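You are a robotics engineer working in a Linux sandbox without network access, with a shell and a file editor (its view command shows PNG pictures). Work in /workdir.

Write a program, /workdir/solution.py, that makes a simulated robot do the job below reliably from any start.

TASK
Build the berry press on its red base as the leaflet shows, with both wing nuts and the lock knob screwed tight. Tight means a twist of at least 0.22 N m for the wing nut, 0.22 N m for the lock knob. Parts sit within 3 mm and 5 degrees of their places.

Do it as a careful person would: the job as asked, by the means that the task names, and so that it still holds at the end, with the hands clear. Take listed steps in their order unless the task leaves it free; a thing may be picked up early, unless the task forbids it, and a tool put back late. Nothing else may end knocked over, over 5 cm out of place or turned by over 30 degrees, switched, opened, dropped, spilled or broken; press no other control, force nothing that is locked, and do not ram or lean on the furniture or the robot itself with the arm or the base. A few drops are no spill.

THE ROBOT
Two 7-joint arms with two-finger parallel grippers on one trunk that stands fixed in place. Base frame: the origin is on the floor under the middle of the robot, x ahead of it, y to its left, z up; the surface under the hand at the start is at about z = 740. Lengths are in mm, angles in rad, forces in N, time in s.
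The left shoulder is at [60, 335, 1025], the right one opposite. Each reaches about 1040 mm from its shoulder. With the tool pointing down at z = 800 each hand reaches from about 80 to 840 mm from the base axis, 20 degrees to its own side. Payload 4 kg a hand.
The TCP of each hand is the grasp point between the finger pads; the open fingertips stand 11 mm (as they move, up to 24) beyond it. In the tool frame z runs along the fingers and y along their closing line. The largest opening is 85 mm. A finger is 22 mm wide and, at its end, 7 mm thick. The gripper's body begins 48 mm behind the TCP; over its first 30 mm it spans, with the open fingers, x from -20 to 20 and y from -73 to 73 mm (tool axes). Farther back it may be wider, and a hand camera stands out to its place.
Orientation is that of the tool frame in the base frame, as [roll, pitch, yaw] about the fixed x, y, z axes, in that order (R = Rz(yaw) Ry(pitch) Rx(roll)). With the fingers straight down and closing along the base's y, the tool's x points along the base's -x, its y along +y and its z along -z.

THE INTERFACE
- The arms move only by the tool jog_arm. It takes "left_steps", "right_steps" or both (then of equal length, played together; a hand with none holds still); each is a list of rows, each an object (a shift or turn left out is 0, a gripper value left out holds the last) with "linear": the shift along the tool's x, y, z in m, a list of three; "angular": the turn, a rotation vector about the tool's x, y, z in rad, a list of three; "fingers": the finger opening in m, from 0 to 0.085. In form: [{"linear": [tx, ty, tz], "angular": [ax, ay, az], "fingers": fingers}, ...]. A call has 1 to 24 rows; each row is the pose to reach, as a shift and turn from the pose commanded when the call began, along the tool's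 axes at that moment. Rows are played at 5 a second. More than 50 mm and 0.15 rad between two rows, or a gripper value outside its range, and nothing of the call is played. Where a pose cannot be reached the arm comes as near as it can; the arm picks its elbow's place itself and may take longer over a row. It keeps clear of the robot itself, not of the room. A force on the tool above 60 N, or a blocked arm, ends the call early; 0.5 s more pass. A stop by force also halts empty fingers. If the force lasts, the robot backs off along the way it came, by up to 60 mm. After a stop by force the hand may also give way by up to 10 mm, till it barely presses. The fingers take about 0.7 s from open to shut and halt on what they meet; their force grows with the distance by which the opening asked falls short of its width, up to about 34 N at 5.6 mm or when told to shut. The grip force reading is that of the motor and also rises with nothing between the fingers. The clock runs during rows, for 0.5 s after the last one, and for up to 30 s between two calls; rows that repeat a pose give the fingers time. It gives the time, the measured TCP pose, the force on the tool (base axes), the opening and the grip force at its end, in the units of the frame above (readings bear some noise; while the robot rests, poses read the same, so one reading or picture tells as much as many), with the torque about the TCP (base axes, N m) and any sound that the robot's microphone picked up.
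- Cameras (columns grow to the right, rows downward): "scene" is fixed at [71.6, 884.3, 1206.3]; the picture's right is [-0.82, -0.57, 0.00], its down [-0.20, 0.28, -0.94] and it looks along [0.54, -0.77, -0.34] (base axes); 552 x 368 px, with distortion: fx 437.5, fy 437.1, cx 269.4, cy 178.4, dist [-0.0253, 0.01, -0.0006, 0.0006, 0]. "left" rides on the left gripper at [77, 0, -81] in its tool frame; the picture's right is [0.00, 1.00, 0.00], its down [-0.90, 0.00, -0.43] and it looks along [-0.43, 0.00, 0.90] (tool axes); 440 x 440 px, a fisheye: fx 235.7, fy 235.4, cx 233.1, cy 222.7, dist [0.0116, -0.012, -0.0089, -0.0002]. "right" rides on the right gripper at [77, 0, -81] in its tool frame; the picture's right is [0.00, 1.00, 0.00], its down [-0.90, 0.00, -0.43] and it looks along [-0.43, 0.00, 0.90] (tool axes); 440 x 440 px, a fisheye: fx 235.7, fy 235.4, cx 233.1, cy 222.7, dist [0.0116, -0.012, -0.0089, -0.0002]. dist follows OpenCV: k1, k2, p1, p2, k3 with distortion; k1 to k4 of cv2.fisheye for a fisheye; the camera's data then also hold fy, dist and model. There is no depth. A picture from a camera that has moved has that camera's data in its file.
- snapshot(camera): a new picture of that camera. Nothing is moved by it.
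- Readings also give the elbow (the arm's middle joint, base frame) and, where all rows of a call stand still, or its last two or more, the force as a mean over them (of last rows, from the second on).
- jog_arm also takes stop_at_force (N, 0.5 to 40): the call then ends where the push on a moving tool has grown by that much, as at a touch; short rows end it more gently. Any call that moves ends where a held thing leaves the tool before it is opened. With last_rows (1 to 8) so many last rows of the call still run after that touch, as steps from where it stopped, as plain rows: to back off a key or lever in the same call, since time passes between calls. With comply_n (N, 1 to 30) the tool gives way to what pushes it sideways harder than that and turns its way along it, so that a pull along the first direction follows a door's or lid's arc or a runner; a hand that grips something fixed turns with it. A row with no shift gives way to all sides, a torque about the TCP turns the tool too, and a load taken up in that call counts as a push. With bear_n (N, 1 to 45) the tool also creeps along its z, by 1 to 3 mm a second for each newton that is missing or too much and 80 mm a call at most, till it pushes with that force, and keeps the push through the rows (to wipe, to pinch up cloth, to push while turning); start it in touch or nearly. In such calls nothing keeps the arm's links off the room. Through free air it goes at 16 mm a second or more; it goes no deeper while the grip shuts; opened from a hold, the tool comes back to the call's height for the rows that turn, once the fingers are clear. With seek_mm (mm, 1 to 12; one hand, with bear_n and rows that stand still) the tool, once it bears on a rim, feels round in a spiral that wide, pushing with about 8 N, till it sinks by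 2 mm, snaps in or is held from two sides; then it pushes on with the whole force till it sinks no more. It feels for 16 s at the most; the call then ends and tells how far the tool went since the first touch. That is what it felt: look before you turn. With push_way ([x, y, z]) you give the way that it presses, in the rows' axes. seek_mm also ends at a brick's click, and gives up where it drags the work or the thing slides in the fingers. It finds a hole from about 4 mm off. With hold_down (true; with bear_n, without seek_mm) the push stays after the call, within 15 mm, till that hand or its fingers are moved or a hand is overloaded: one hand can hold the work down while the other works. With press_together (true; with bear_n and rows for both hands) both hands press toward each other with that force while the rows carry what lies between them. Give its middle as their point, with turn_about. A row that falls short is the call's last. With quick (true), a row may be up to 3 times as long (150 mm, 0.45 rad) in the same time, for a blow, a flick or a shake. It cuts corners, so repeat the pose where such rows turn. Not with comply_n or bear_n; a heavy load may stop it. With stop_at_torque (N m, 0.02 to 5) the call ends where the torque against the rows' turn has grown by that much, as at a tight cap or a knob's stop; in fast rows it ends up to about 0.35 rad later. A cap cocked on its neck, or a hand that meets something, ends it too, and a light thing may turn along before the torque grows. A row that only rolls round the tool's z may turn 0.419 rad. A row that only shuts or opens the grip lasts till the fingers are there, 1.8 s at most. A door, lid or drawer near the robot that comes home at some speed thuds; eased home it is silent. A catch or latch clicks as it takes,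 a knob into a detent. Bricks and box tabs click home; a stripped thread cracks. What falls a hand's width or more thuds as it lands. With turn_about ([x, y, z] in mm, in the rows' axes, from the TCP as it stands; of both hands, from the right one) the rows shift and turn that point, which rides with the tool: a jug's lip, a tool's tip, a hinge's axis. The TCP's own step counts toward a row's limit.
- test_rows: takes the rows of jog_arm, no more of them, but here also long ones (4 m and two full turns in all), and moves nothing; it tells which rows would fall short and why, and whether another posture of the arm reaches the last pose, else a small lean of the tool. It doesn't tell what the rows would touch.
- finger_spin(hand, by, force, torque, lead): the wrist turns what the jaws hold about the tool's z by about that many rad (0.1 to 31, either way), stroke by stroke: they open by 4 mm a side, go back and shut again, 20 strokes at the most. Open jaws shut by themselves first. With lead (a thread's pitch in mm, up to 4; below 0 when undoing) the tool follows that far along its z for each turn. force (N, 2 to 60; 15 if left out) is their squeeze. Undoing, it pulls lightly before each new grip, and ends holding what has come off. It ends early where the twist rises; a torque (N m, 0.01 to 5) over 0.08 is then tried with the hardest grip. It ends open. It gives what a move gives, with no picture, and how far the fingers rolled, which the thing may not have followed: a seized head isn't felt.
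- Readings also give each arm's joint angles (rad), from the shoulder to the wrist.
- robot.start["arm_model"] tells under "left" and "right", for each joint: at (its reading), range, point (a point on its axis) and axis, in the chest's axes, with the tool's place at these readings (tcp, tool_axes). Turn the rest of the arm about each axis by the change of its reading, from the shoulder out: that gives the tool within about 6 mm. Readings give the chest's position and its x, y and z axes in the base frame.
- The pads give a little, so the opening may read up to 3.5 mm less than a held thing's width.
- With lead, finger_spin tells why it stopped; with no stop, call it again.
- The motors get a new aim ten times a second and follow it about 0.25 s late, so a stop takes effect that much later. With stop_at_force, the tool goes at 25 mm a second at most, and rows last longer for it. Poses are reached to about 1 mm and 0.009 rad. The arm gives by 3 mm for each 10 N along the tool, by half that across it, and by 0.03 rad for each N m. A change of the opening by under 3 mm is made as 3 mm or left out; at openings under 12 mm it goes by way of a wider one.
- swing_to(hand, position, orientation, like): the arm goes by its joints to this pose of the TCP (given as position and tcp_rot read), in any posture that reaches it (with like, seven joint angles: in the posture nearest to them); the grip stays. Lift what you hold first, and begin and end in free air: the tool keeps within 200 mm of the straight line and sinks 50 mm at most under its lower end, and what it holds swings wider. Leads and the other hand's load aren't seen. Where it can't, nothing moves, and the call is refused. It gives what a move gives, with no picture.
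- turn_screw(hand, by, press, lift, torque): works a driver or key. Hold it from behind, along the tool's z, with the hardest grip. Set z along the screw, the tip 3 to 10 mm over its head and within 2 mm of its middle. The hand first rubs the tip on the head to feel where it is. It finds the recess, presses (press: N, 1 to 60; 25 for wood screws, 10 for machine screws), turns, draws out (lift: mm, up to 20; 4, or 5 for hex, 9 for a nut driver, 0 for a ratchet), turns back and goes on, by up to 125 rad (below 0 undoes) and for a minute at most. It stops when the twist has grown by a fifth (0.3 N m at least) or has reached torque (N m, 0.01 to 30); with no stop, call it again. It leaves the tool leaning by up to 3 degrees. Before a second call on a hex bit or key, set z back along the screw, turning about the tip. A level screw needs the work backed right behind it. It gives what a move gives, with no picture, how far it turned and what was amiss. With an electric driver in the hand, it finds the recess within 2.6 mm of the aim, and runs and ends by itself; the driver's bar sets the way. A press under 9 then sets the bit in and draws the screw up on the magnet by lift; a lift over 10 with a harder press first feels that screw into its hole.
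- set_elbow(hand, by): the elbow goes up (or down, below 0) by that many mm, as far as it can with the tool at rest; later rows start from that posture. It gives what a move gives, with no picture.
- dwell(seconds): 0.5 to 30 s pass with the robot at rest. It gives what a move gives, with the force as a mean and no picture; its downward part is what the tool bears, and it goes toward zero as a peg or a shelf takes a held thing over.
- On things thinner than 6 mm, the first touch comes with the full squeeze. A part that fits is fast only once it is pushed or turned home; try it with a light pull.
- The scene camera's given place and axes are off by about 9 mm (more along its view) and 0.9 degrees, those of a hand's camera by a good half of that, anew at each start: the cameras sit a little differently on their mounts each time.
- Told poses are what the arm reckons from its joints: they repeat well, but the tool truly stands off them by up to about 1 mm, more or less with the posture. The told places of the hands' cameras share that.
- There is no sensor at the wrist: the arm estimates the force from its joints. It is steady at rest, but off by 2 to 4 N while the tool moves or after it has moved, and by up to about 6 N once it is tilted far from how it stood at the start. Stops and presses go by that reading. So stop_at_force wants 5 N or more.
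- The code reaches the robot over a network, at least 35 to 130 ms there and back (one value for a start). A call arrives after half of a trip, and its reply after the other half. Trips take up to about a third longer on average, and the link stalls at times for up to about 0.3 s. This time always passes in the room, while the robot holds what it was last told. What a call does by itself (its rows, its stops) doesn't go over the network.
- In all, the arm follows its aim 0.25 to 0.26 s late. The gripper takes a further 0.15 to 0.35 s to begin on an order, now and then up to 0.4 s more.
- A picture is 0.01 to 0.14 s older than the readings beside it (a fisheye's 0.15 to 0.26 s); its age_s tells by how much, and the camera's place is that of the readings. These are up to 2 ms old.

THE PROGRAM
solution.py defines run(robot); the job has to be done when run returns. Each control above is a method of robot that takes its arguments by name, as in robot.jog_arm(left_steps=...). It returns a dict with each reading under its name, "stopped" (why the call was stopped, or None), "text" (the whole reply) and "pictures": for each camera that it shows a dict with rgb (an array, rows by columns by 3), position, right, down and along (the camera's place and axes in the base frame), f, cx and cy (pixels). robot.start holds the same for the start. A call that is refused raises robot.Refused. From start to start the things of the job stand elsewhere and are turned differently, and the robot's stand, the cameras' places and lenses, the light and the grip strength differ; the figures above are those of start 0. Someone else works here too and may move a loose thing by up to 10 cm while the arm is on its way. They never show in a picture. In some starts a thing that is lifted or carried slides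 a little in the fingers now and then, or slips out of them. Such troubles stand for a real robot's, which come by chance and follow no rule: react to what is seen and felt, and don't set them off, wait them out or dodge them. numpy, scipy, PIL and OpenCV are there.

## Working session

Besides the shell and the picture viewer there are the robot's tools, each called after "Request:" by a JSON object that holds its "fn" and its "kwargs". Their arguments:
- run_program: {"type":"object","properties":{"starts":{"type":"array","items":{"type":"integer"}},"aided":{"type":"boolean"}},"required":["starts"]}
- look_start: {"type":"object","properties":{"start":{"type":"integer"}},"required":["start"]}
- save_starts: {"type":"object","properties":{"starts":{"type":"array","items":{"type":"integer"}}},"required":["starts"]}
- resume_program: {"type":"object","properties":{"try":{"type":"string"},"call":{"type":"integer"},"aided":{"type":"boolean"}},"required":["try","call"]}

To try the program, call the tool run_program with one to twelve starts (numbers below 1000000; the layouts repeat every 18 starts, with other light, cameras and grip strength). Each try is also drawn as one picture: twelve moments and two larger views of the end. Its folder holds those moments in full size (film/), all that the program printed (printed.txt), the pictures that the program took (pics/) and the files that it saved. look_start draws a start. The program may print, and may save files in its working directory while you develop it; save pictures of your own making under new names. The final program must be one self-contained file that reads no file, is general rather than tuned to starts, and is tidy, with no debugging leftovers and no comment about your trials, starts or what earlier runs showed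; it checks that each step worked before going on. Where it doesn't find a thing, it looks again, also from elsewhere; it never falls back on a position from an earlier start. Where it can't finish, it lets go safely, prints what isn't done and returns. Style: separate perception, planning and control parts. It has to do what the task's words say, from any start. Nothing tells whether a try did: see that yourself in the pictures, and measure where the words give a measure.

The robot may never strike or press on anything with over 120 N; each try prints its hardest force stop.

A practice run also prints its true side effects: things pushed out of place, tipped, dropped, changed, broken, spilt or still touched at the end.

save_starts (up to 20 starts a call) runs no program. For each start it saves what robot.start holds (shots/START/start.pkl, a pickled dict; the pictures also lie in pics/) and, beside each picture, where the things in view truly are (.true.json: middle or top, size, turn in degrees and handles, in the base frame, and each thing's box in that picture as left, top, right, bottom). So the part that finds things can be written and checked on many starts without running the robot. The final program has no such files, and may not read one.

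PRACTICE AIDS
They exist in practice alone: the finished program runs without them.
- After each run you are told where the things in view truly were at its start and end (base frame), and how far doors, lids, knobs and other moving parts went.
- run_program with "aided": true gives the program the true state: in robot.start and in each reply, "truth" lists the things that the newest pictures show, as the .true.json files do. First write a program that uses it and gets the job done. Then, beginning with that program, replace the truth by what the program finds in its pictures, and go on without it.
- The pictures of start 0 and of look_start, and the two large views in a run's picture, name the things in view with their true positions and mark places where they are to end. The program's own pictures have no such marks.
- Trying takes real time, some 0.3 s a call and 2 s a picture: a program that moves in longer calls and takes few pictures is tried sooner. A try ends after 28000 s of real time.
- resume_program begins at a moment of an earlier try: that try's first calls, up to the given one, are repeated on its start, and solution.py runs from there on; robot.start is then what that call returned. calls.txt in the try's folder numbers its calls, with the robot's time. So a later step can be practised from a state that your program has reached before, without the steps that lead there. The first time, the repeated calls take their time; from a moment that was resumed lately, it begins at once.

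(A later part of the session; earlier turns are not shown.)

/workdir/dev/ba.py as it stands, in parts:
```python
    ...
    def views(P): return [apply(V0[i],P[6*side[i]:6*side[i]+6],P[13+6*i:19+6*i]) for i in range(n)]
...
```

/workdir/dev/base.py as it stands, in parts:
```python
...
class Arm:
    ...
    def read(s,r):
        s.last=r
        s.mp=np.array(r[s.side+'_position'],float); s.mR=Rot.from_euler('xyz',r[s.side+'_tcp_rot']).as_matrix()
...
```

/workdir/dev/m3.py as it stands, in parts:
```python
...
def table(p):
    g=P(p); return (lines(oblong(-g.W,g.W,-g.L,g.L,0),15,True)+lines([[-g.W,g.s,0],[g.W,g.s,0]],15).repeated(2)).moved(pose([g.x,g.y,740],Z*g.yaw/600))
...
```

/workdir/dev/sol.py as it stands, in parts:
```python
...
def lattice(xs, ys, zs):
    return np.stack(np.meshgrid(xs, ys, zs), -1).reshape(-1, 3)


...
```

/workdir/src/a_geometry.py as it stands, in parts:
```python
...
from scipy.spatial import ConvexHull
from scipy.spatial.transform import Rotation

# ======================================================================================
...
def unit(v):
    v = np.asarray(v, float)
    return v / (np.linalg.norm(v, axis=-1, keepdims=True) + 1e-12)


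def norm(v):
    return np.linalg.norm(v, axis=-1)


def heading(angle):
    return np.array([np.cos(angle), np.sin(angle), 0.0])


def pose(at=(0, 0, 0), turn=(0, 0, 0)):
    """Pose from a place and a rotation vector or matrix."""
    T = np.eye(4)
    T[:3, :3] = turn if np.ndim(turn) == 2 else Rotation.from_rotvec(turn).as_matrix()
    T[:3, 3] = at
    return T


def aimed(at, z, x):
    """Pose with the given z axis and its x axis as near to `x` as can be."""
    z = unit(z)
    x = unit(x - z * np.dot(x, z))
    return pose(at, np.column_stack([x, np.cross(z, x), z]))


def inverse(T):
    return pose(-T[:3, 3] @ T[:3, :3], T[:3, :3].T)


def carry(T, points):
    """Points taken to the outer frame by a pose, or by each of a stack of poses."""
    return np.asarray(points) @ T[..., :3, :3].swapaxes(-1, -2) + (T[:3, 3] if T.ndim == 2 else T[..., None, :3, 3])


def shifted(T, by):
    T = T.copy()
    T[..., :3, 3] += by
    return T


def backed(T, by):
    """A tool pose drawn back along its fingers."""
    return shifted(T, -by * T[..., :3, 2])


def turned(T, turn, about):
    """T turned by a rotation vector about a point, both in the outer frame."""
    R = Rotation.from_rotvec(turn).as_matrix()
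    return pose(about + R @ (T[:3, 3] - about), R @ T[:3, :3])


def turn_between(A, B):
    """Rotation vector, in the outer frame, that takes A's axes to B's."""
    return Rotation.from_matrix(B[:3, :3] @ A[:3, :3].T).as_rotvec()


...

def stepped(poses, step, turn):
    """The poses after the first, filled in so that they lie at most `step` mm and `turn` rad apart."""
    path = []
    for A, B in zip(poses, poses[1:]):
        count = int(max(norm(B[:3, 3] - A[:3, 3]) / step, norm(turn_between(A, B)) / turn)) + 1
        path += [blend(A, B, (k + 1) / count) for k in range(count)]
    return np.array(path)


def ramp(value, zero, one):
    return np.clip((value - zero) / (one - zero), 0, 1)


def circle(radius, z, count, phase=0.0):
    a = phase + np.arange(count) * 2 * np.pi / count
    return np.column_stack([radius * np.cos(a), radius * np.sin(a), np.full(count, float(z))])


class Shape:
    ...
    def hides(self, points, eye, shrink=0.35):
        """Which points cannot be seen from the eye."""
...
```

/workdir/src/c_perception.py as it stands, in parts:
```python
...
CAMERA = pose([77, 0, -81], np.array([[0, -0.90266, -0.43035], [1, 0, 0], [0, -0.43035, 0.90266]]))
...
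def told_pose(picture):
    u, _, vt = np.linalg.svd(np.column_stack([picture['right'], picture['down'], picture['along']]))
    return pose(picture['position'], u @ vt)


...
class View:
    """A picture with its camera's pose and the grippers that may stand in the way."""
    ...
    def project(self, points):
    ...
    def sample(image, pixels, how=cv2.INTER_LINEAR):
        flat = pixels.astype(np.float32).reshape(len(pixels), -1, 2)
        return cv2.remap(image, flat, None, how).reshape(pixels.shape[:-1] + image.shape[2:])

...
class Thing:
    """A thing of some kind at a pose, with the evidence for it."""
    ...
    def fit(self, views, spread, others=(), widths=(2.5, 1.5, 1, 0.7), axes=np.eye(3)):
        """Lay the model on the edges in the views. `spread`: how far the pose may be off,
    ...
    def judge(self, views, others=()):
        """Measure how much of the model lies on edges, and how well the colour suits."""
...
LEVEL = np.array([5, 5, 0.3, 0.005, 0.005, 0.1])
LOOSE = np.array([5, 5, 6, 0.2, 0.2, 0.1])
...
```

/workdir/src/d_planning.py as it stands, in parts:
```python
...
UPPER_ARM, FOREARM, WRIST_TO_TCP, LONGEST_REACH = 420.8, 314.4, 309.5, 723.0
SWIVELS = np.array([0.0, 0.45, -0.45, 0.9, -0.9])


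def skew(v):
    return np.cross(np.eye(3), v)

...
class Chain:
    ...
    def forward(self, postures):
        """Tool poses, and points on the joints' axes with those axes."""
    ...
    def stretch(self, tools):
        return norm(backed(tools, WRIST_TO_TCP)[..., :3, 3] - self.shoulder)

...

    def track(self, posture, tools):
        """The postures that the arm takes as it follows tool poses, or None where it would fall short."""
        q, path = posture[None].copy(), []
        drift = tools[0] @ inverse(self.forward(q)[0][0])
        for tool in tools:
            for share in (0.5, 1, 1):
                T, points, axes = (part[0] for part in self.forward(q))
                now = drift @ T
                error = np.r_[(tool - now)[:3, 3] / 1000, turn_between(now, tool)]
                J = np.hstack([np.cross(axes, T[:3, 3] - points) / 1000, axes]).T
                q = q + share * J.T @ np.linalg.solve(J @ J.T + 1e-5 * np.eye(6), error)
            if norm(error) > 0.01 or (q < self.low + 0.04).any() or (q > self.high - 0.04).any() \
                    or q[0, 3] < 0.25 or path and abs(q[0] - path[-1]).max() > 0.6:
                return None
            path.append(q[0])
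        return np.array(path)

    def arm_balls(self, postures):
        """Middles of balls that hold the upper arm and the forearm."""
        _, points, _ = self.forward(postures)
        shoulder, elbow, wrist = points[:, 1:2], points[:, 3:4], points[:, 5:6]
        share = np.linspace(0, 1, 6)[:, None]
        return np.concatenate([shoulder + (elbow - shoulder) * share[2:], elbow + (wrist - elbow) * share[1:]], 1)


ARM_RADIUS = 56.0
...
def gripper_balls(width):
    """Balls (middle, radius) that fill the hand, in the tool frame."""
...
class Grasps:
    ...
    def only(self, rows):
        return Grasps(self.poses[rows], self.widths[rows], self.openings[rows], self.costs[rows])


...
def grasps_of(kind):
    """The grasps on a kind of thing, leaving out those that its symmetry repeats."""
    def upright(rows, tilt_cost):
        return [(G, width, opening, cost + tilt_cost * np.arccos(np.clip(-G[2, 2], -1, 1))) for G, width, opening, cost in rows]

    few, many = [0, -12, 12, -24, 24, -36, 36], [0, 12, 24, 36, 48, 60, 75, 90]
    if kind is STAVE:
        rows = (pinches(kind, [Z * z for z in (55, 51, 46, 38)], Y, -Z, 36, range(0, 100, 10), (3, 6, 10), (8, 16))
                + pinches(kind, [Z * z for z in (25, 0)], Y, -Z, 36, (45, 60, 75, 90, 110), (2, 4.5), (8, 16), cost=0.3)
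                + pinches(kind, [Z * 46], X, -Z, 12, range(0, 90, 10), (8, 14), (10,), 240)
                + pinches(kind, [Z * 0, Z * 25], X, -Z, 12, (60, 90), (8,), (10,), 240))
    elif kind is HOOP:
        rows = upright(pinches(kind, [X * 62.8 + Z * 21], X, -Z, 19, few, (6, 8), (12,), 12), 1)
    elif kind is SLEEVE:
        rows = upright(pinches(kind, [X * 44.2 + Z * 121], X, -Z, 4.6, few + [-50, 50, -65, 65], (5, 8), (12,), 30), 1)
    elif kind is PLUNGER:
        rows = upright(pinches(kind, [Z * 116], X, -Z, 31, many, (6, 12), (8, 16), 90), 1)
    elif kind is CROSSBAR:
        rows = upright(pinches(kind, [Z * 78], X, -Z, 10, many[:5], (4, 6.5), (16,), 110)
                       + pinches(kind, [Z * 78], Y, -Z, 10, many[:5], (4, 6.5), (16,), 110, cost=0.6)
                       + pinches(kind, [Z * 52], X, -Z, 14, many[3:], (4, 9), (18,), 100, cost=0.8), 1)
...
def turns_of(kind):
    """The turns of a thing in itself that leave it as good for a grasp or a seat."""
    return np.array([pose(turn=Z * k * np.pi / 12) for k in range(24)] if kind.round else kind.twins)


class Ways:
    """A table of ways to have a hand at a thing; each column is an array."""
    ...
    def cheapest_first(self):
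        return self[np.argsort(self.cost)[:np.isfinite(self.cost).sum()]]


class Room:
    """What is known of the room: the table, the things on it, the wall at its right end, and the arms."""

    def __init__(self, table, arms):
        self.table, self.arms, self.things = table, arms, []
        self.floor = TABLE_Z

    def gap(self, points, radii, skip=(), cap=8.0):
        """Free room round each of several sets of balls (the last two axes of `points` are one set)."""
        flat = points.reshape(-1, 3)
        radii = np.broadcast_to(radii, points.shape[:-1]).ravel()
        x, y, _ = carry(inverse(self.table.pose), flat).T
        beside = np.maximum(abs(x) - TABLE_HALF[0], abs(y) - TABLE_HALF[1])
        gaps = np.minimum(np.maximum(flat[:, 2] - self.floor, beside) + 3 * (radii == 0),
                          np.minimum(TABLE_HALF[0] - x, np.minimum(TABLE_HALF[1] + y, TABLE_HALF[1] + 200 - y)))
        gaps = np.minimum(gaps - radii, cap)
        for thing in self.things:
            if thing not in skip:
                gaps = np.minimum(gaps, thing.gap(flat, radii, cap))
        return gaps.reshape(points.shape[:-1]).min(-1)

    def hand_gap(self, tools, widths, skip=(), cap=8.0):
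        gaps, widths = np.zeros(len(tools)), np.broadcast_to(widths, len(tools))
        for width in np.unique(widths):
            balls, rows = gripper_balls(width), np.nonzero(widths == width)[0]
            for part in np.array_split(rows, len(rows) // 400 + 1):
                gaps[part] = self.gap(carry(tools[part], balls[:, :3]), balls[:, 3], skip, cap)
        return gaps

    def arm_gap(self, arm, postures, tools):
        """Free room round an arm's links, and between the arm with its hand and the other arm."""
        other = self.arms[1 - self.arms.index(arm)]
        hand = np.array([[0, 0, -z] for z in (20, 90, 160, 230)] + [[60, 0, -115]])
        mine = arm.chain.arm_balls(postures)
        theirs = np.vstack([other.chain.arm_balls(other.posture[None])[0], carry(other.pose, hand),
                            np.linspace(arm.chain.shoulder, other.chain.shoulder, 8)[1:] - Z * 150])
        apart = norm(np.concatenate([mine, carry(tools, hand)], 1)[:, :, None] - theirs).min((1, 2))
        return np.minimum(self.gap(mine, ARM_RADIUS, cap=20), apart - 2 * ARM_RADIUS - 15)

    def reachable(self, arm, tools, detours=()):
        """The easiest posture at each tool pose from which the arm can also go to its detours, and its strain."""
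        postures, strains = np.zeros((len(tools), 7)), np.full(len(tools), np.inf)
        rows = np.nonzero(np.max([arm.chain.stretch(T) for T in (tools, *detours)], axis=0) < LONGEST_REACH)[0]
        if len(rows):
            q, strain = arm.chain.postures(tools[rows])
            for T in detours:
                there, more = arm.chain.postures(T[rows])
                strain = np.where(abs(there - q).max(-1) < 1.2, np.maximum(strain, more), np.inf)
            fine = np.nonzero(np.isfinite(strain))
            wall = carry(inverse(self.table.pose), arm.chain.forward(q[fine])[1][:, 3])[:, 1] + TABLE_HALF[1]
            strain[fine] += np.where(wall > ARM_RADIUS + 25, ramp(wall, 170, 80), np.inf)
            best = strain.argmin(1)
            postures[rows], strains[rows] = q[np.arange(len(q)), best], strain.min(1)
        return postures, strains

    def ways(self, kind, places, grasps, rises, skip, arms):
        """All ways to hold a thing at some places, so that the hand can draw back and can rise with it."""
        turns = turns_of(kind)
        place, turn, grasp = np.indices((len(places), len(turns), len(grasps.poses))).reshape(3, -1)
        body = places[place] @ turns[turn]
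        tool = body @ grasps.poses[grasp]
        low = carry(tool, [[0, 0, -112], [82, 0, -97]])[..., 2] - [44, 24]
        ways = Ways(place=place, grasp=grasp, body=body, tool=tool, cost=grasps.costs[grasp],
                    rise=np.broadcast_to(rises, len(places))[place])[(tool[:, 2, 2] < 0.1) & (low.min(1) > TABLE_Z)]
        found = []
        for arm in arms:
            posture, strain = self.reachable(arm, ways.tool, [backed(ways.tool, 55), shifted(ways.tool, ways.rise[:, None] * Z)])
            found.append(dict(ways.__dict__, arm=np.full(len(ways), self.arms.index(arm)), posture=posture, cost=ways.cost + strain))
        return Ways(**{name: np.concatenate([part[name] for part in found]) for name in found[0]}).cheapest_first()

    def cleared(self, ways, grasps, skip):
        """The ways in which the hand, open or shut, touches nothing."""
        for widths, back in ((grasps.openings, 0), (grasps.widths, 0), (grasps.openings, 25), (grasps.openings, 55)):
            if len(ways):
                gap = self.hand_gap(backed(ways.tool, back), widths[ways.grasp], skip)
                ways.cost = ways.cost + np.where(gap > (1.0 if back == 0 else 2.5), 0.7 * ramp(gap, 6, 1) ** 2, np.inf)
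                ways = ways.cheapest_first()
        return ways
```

```bash
cd /workdir && python3 - <<'E'
import re
p='src/a_geometry.py'; s=open(p).read()
s=s.replace("from scipy.spatial.transform import Rotation\n","from scipy.spatial.transform import Rotation, Slerp\n")
a=s.index("def stepped("); b=s.index("def ramp(")
s=s[:a]+'''def stepped(poses, step, turn):
    """Poses along a path after its first one, evenly spread at most `step` mm and `turn` rad apart."""
    poses = np.array(poses)
    places, turns = poses[:, :3, 3], Rotation.from_matrix(poses[:, :3, :3])
    legs = np.maximum(norm(np.diff(places, axis=0)) / step, (turns[1:] * turns[:-1].inv()).magnitude() / turn)
    spent = np.r_[0, np.cumsum(legs + 1e-6)]
    at = np.linspace(0, spent[-1], int(spent[-1]) + 2)[1:]
    path = np.tile(np.eye(4), (len(at), 1, 1))
    path[:, :3, :3] = Slerp(spent, turns)(at).as_matrix()
    path[:, :3, 3] = np.column_stack([np.interp(at, spent, axis) for axis in places.T])
    return path


'''+s[b:]
open(p,'w').write(s)

p='src/c_perception.py'; s=open(p).read()
s+='''

def guess_table(pictures):
    """The table's rough pose, from where the pictures show light wood and the red strips at its ends."""
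    cell = 8.0
    x, y = np.meshgrid(np.arange(-500, 1500, cell), np.arange(-1500, 1500, cell))
    plane = np.dstack([x, y, 0 * x + TABLE_Z])
    votes = 0
    for picture in pictures:
        view = View(picture, told_pose(picture))
        hue, depth, light = cv2.split(cv2.cvtColor(cv2.GaussianBlur(view.rgb, (0, 0), 0.8), cv2.COLOR_RGB2HSV))
        warm = (hue > 11) & (hue < 28) & (depth > 43) & (light > 40)
        masks = np.dstack([warm & (light > 0.72 * np.percentile(light[warm], 92)),
                           ((hue < 7) | (hue > 167)) & (depth > 63), light > 0]) & (light > 45)[..., None]
        if view.fisheye:
            masks[290:] = False
        ahead = (plane - view.eye) @ view.camera[:3, 2:3] > 0
        votes = votes + view.sample(masks.astype(np.float32), view.project(plane)) * ahead
    wood, red, seen = cv2.split(votes)
    wood, red = (2 * wood - seen + red) / np.maximum(seen, 1), red / np.maximum(seen, 1)
    around = np.dstack(np.meshgrid(*[np.arange(-800, 801, cell)] * 2))

    def best_place(yaw):
        deep, wide = abs(around @ heading(yaw)[:2]), abs(around @ heading(yaw + np.pi / 2)[:2])
        top = (deep < 350) & (wide < 600)
        strips = top & (wide > 555)
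        expected = 1.0 * (top & ~strips) - 0.7 * ((deep < 290) & (wide < 495)) - ((deep < 410) & (wide < 660) & ~top)
        score = sum(cv2.filter2D(image, -1, kernel.astype(np.float32), borderType=cv2.BORDER_CONSTANT)
                    for image, kernel in ((wood, expected), (red, 4 * strips)))
        return score.max(), yaw, plane.reshape(-1, 3)[score.argmax()].tolist()

    yaw = max(map(best_place, np.radians(np.arange(-88, 90, 4))))[1]
    _, yaw, at = max(map(best_place, yaw + np.radians(np.arange(-3, 3.1, 0.5))))
    return Thing(TABLE, pose(at, Z * yaw))


CLOSE_WIDTHS = (4, 2.5, 1.5, 1, 0.7)


def refit(thing, views, others):
    """A fresh fit of a thing in closer views; it keeps its tilt and height if it lies level."""
    level = any(norm((thing.pose @ twin - shifted(rest, Z * TABLE_Z))[2] * [50, 50, 50, 1]) < 1.5
                for rest in thing.kind.rests for twin in thing.kind.twins)
    fresh = Thing(thing.kind, thing.pose).fit(views, LEVEL, others, CLOSE_WIDTHS)
    fresh.views = views + thing.views[:3]
    if not level:
        both = Thing(thing.kind, thing.pose).fit(fresh.views, LOOSE, others, CLOSE_WIDTHS).judge(views, others)
        if both.score > fresh.score - 0.03:
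            both.views, fresh = fresh.views, both
    return fresh


def fit_in_hand(kind, T, tool, pinch, view, others):
    """Fit a held thing that was last known at T; it may have slid, or swung about the pinched spot."""
    spread = [3, 0.6, 3, 0.05, 0.12, 0.05]
    best = Thing(kind, T).fit([view], spread, others, (6,) + CLOSE_WIDTHS, tool[:3, :3])
    for swing, slide in itertools.product((0, 0.15, -0.15, 0.35, -0.35, 0.6, -0.6), (0, 6)):
        if best.score < 0.55:
            guess = shifted(turned(T, swing * tool[:3, 1], pinch), -Z * slide)
            other = Thing(kind, guess).fit([view], spread, others, (6,) + CLOSE_WIDTHS, tool[:3, :3])
            best = other if other.score > best.score + 0.03 else best
    return best
'''
open(p,'w').write(s)

p='src/d_planning.py'; s=open(p).read()
a=s.index("class Room:")
s=s[:a]+'''class Room:
    """What is known of the room: the table, the things on it, the walls round it, and the arms."""

    def __init__(self, table, arms):
        self.table, self.arms, self.things = table, arms, []
        self.floor = TABLE_Z

    def without(self, *things):
        return [thing for thing in self.things if thing not in things]

    def gap(self, points, radii, skip=(), cap=8.0):
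        """Free room round each of several sets of balls (the last two axes of `points` are one set).
        The table's height is known so well that the room over it counts double."""
        flat = points.reshape(-1, 3)
        radii = np.broadcast_to(radii, points.shape[:-1]).ravel()
        x, y, _ = carry(inverse(self.table.pose), flat).T
        beside = np.maximum(abs(x) - TABLE_HALF[0], abs(y) - TABLE_HALF[1])
        walls = np.minimum(TABLE_HALF[0] - x, np.minimum(TABLE_HALF[1] + y, TABLE_HALF[1] + 200 - y))
        gaps = np.minimum(np.minimum(np.maximum(2 * (flat[:, 2] - self.floor) - radii, beside), walls) - radii, cap)
        for thing in self.without(*skip):
            gaps = np.minimum(gaps, thing.gap(flat, radii, cap))
        return gaps.reshape(points.shape[:-1]).min(-1)

    def hand_gap(self, tools, widths, skip=(), cap=8.0):
        gaps, widths = np.zeros(len(tools)), np.broadcast_to(widths, len(tools))
        for width in np.unique(widths):
            balls, rows = gripper_balls(width), np.nonzero(widths == width)[0]
            for part in np.array_split(rows, len(rows) // 400 + 1):
                gaps[part] = self.gap(carry(tools[part], balls[:, :3]), balls[:, 3], skip, cap)
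        return gaps

    def arm_gap(self, arm, postures, tools):
        """Free room round an arm's links, and between the arm with its hand and the rest of the robot."""
        other = self.arms[1 - self.arms.index(arm)]
        hand = np.array([[0, 0, -z] for z in (20, 90, 160, 230)] + [[60, 0, -115]])
        mine = arm.chain.arm_balls(postures)
        theirs = np.vstack([other.chain.arm_balls(other.posture[None])[0], carry(other.pose, hand),
                            np.linspace(arm.chain.shoulder, other.chain.shoulder, 8)[1:] - Z * 150])
        apart = norm(np.concatenate([mine, carry(tools, hand)], 1)[:, :, None] - theirs).min((1, 2))
        return np.minimum(self.gap(mine, ARM_RADIUS, cap=20), apart - 2 * ARM_RADIUS - 15)

    def reachable(self, arm, tools, detours=()):
        """The easiest posture at each tool pose from which the arm can also go to its detours, and its strain."""
        postures, strains = np.zeros((len(tools), 7)), np.full(len(tools), np.inf)
        rows = np.nonzero(np.max([arm.chain.stretch(T) for T in (tools, *detours)], axis=0) < LONGEST_REACH)[0]
        if len(rows):
            q, strain = arm.chain.postures(tools[rows])
            for T in detours:
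                there, more = arm.chain.postures(T[rows])
                strain = np.where(abs(there - q).max(-1) < 1.2, np.maximum(strain, more), np.inf)
            fine = np.nonzero(np.isfinite(strain))
            wall = carry(inverse(self.table.pose), arm.chain.elbows(q[fine]))[:, 1] + TABLE_HALF[1]
            strain[fine] += np.where(wall > ARM_RADIUS + 25, ramp(wall, 170, 80), np.inf)
            best = strain.argmin(1)
            postures[rows], strains[rows] = q[np.arange(len(q)), best], strain.min(1)
        return postures, strains

    def ways(self, kind, places, costs, grasps, rise, arms, skip=(), slide=np.zeros(3)):
        """All ways to hold a thing at some places so that the hand touches nothing else, be it open and
        drawing back, or shut and rising with the thing; cheapest first."""
        turns = turns_of(kind)
        place, turn, grasp = np.indices((len(places), len(turns), len(grasps.poses))).reshape(3, -1)
        body = (places[:, None] @ turns)[place, turn]
        tool = body @ grasps.poses[grasp]
        low = carry(tool, [[0, 0, -112], [82, 0, -97]])[..., 2] - [44, 24]
        ways = Ways(place=place, grasp=grasp, body=body, tool=tool, cost=grasps.costs[grasp] + np.array(costs)[place],
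                    width=grasps.widths[grasp], opening=grasps.openings[grasp])[(tool[:, 2, 2] < 0.1) & (low.min(1) > TABLE_Z)]
        found = []
        for arm in arms:
            posture, strain = self.reachable(arm, ways.tool, [backed(ways.tool, STAND_OFF), shifted(ways.tool, slide + rise * Z)])
            found.append(dict(ways.__dict__, arm=np.full(len(ways), arm), posture=posture,
                              cost=ways.cost + strain + 0.3 * arm.parked))
        ways = Ways(**{name: np.concatenate([part[name] for part in found]) for name in found[0]}).cheapest_first()
        moves = [(0, Z * 0), (None, Z * 0), (25, Z * 0), (50, Z * 0), (STAND_OFF, Z * 0), (None, slide + Z * 18), (None, slide + Z * 40)]
        moves += [(None, slide * share) for share in (0.5, 1) if slide.any()]
        for back, shift in moves:
            if len(ways):
                tools = shifted(backed(ways.tool, back or 0), shift)
                gap = self.hand_gap(tools, ways.width if back is None else ways.opening, skip)
                ways.cost = ways.cost + np.where(gap > (2.5 if back else 1.0), 0.7 * ramp(gap, 6, 1) ** 2, np.inf)
                ways = ways.cheapest_first()
        return ways

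    def way_out(self, thing):
        """The shortest level slide (often none) after which a thing can be lifted, or None."""
        skin = carry(thing.pose, thing.kind.skin)
        sunk = min(self.gap(skin[None] + Z * 3, 0.0, [thing])[0], 0)
        slides = [heading(angle) * far for far in (20, 40, 65, 95, 130) for angle in np.arange(16) * np.pi / 8]
        for slide in [np.zeros(3)] + slides:
            shifts = np.vstack([np.linspace(0, 1, 7)[1:, None] * slide + Z * 3, slide + Z * np.array([[8], [14], [22], [32], [45], [60]])])
            gaps = self.gap(skin + shifts[:, None], 0.0, [thing])
            if gaps.min() > max(sunk, -2) - 1.5 and (not slide.any() or gaps[6:].min() > 3):
                return slide
        return None

    def spots(self, kind, near):
        """Free places on the table, with their costs, where a thing can be set down for a new grasp."""
        grid = carry(self.table.pose, lattice(np.arange(-300, 200, 25), np.arange(-500, 501, 25), [0]))
        free = np.min([thing.gap(grid + Z * z, 0.0, 250) for thing in self.things for z in (4, 45)], axis=0)
        edge = carry(inverse(self.table.pose), grid)[:, 0] + TABLE_HALF[0]
        extent = norm(carry(kind.rests[0], kind.corners)[:, :2]).max()
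        shoulder = min((arm.chain.shoulder for arm in self.arms), key=lambda shoulder: norm(shoulder - near))
        far = norm((grid - shoulder)[:, :2])
        costs = 2 * ramp(free - extent, 100, 15) + 2 * ramp(far, 540, 740) + 2 * ramp(far, 420, 300) \\
            + ramp(edge - extent, 70, 20) + norm(grid - near) / 500
        costs[(free < extent + 15) | (edge < extent + 20)] = np.inf
        places, prices = [], []
        for _ in range(6):
            spot, cost = grid[costs.argmin()], costs.min()
            costs[norm(grid - spot) < 110] = np.inf
            for (rank, rest), yaw in itertools.product(enumerate(kind.rests), np.arange(1 if kind.round else 12) * np.pi / 6):
                places.append(pose(spot, Z * yaw) @ rest)
                prices.append(cost + 3 * rank)
        return np.array(places), np.array(prices)

    def best_pick(self, thing, places, costs, rise):
        """The best way to take a thing so that it can be put at one of the places, or None."""
        slide, grasps = self.way_out(thing), grasps_of(thing.kind)
        if slide is None:
            return None
        picks = self.ways(thing.kind, thing.pose[None], [norm(slide) / 20], grasps, LIFT, self.arms, [thing], slide)
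        order, best = list(dict.fromkeys(picks.grasp)), None
        for first in range(0, len(order), 16):
            batch = order[first:first + 16]
            some = picks[np.isin(picks.grasp, batch)]
            if best is not None and best.cost < some.cost[0] + min(costs) + 0.7:
                break
            puts = self.ways(thing.kind, places, costs, grasps.only(batch), rise, [a for a in self.arms if a in some.arm], [thing])
            match = (some.grasp[:, None] == np.array(batch)[puts.grasp]) & (some.arm[:, None] == puts.arm)
            some.cost = some.cost + np.where(match, puts.cost, np.inf).min(1, initial=np.inf)
            some = some.cheapest_first()
            if len(some) and (best is None or some.cost[0] < best.cost):
                best = some[0]
                best.thing, best.slide = thing, slide
        return best

    def hoisted(self, arm, tools, height):
        """The poses raised till hand and load are so high over the table, and drawn in where that is out of reach."""
        low = carry(tools, np.vstack([gripper_balls(85)[::7, :3], arm.load_points]))[..., 2].min(1)
        tools = shifted(tools, Z * np.maximum(TABLE_Z + height - low, 0)[:, None])
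        wrist = backed(tools, WRIST_TO_TCP)[:, :3, 3] - arm.chain.shoulder
        over = norm(wrist[:, :2]) - np.sqrt(np.maximum(LONGEST_REACH ** 2 - wrist[:, 2] ** 2, 0))
        return shifted(tools, -unit(wrist * [1, 1, 0]) * np.maximum(over, 0)[:, None])

    def risk(self, arm, path, width):
        """A price, in rows, for how near hand and load come to anything on a path."""
        tools = stepped([arm.pose, *path], STEP / 2, TURN / 2)
        tools = np.concatenate([[arm.pose], tools])
        gaps, beyond = self.hand_gap(tools, width, cap=30), 0
        if arm.load:
            load = carry(tools, arm.load_points)
            gaps = np.minimum(gaps, self.gap(load, 0.0, cap=30))
            beyond = (abs(carry(inverse(self.table.pose), load.mean(1))[:, :2]) > TABLE_HALF - 30).any(1).sum()
        from_end = np.minimum(norm(tools[:, :3, 3] - tools[0, :3, 3]), norm(tools[:, :3, 3] - tools[-1, :3, 3]))
        if (gaps < np.minimum(min(gaps[0], gaps[-1], 4) - 1.5 + 0.1 * from_end, 8)).any():
            return np.inf
        return 6 * (ramp(gaps, 30, 0) ** 2).sum() + beyond

    def follows(self, arm, posture, tools):
        """The postures of the arm along a path, or None where it would fall short or strike something."""
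        postures = arm.chain.track(posture, tools)
        return postures if postures is not None and self.arm_gap(arm, postures, np.array(tools)).min() > 0 else None

    def route(self, arm, goal, posture, onward, width):
        """A free way to the goal from which the arm can follow the onward poses: poses to jog, then
        postures to swing through (mostly none), then more poses to jog; or None."""
        onward = stepped([goal, *onward], STEP, TURN) if len(onward) else []
        arc = arm.chain.arc(arm.posture, posture, arm.pose, goal)
        paths = [stepped([arm.pose, *self.hoisted(arm, arc, height), goal], STEP, TURN) for height in TRAVEL_HEIGHTS]
        if norm(turn_between(arm.pose, goal)) < 1:
            paths.append(stepped([arm.pose, goal], STEP, TURN))
        prices = [len(path) + self.risk(arm, path, width) for path in paths]
        strained = None
        for k in np.argsort(prices)[:min(np.isfinite(prices).sum(), 3)]:
            postures = self.follows(arm, arm.posture, [arm.pose, *paths[k], *onward])
            if postures is not None:
                drift = norm(np.diff(arm.chain.elbows(np.array([postures[len(paths[k])], posture])), axis=0)[0])
                if drift < 170 or len(paths[k]) < 6:
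                    return paths[k], [], []
                strained = strained or (paths[k], [], [])
        return self.swing_route(arm, goal, posture, onward, width) or strained

    def swing_route(self, arm, goal, posture, onward, width):
        """A route whose middle part the arm takes by its joints, to come to the posture that is asked."""
        best, least = None, np.inf
        for height in TRAVEL_HEIGHTS[1:]:
            first, last = self.hoisted(arm, np.array([arm.pose, goal]), height)
            up, down = stepped([arm.pose, first], STEP, TURN), stepped([last, goal], STEP, TURN)
            before = self.follows(arm, arm.posture, [arm.pose, *up])
            options, strains = (part[0] for part in arm.chain.postures(last[None]))
            there = options[(norm(options - posture) + np.where(np.isfinite(strains), 0, 9)).argmin()]
            if before is None or self.follows(arm, there, [last, *down, *onward]) is None:
                continue
            arc = arm.chain.arc(before[-1], there, first, last)
            postures = np.linspace(before[-1], there, len(arc))
            price = len(up) + len(down) + self.risk(arm, [*up, *arc, *down], width)
            if price < least and self.arm_gap(arm, postures, arc).min() > 0:
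                stops = np.linspace(0, len(arc) - 1, int(abs(there - before[-1]).max() / 1.3) + 2).round().astype(int)[1:]
                best, least = (up, list(zip(arc[stops], postures[stops])), down), price
        return best

    def vantage(self, arms, eyes, aims, costs, width=85):
        """The best way to bring a hand's camera to one of the eyes, looking along its aim; or None."""
        rolls = [heading(k * np.pi / 4 + 0.01) for k in range(8)]
        tools = np.array([aimed(eye, aim, roll) for eye, aim in zip(eyes, aims) for roll in rolls]) @ inverse(CAMERA)
        best = None
        for arm in arms:
            posture, strain = self.reachable(arm, tools)
            effort = 0.25 * abs(posture - arm.posture)[:, 4:].max(1) + arm.parked
            ways = Ways(tool=tools, posture=posture, eye=np.repeat(eyes, len(rolls), 0), arm=np.full(len(tools), arm),
                        cost=np.repeat(costs, len(rolls)) + strain + effort).cheapest_first()[:60]
            if len(ways):
                ways = ways[self.hand_gap(ways.tool, width, cap=20) > 15]
            if len(ways) and (best is None or ways.cost[0] < best.cost):
                best = ways[0]
        return best

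    def overhead(self, arms, eye):
        """A way to look down from the eye, or a little outward if that is out of reach."""
        out = unit((eye - min((arm.chain.shoulder for arm in arms), key=lambda shoulder: norm(shoulder - eye))) * [1, 1, 0])
        slants = np.array([-0.1, 0.05, 0.2, 0.35, 0.5])
        return self.vantage(arms, [eye] * len(slants), out * slants[:, None] - Z, 4 * abs(slants))

    def viewpoint(self, arms, target, distance, used, skip=(), width=85):
        """A way to look at a target from a side that differs from the eyes used so far."""
        sides = np.vstack([circle(np.sin(slant), np.cos(slant), 8, slant) for slant in (0.25, 0.6, 0.95)])
        eyes = target + distance * sides
        spots = target + circle(12, 3, 6)
        hidden = [np.mean([thing.hides(spots, eye) for thing in self.without(*skip)], axis=1).max() for eye in eyes]
        known = sum(6 * ramp(norm(sides - unit(eye - target)), 0.8, 0.3) for eye in used)
        return self.vantage(arms, eyes, -sides, 8 * np.array(hidden) + known, width)
'''
s=s.replace('''SWIVELS = np.array([0.0, 0.45, -0.45, 0.9, -0.9])
''','''SWIVELS = np.array([0.0, 0.45, -0.45, 0.9, -0.9])
STEP, TURN = 45.0, 0.135
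STAND_OFF, LIFT = 75.0, 60.0
TRAVEL_HEIGHTS = (0, 110, 190, 260, 320, 380)
''')
s=s.replace('''    def track(self, posture, tools):''','''    def elbows(self, postures):
        pan, lean = (postures * self.signs).T[:2]
        return self.shoulder + UPPER_ARM * np.column_stack([np.sin(lean) * np.cos(pan), np.sin(lean) * np.sin(pan), np.cos(lean)])

    def arc(self, first, last, start, goal):
        """The tool poses from start to goal when all joints turn evenly from the first posture to the last."""
        share = np.linspace(0, 1, int(abs(last - first).max() / 0.1) + 3)[:, None]
        tools = self.forward(first + (last - first) * share)[0]
        tools = shifted(tools, (start - tools[0])[:3, 3] * (1 - share) + (goal - tools[-1])[:3, 3] * share)
        return np.concatenate([[start], tools[1:-1], [goal]])

    def track(self, posture, tools):''')
s=s.replace('''(60, 90), (8,), (10,), 240))
''','''(60, 90), (8,), (10,), 240))
        rows = [(G, *rest, cost + 2 * ramp(norm((G @ CAMERA)[:2, 3]), 70, 20)) for G, *rest, cost in rows]
''')
open(p,'w').write(s)
E
```

```text
(no output)
```

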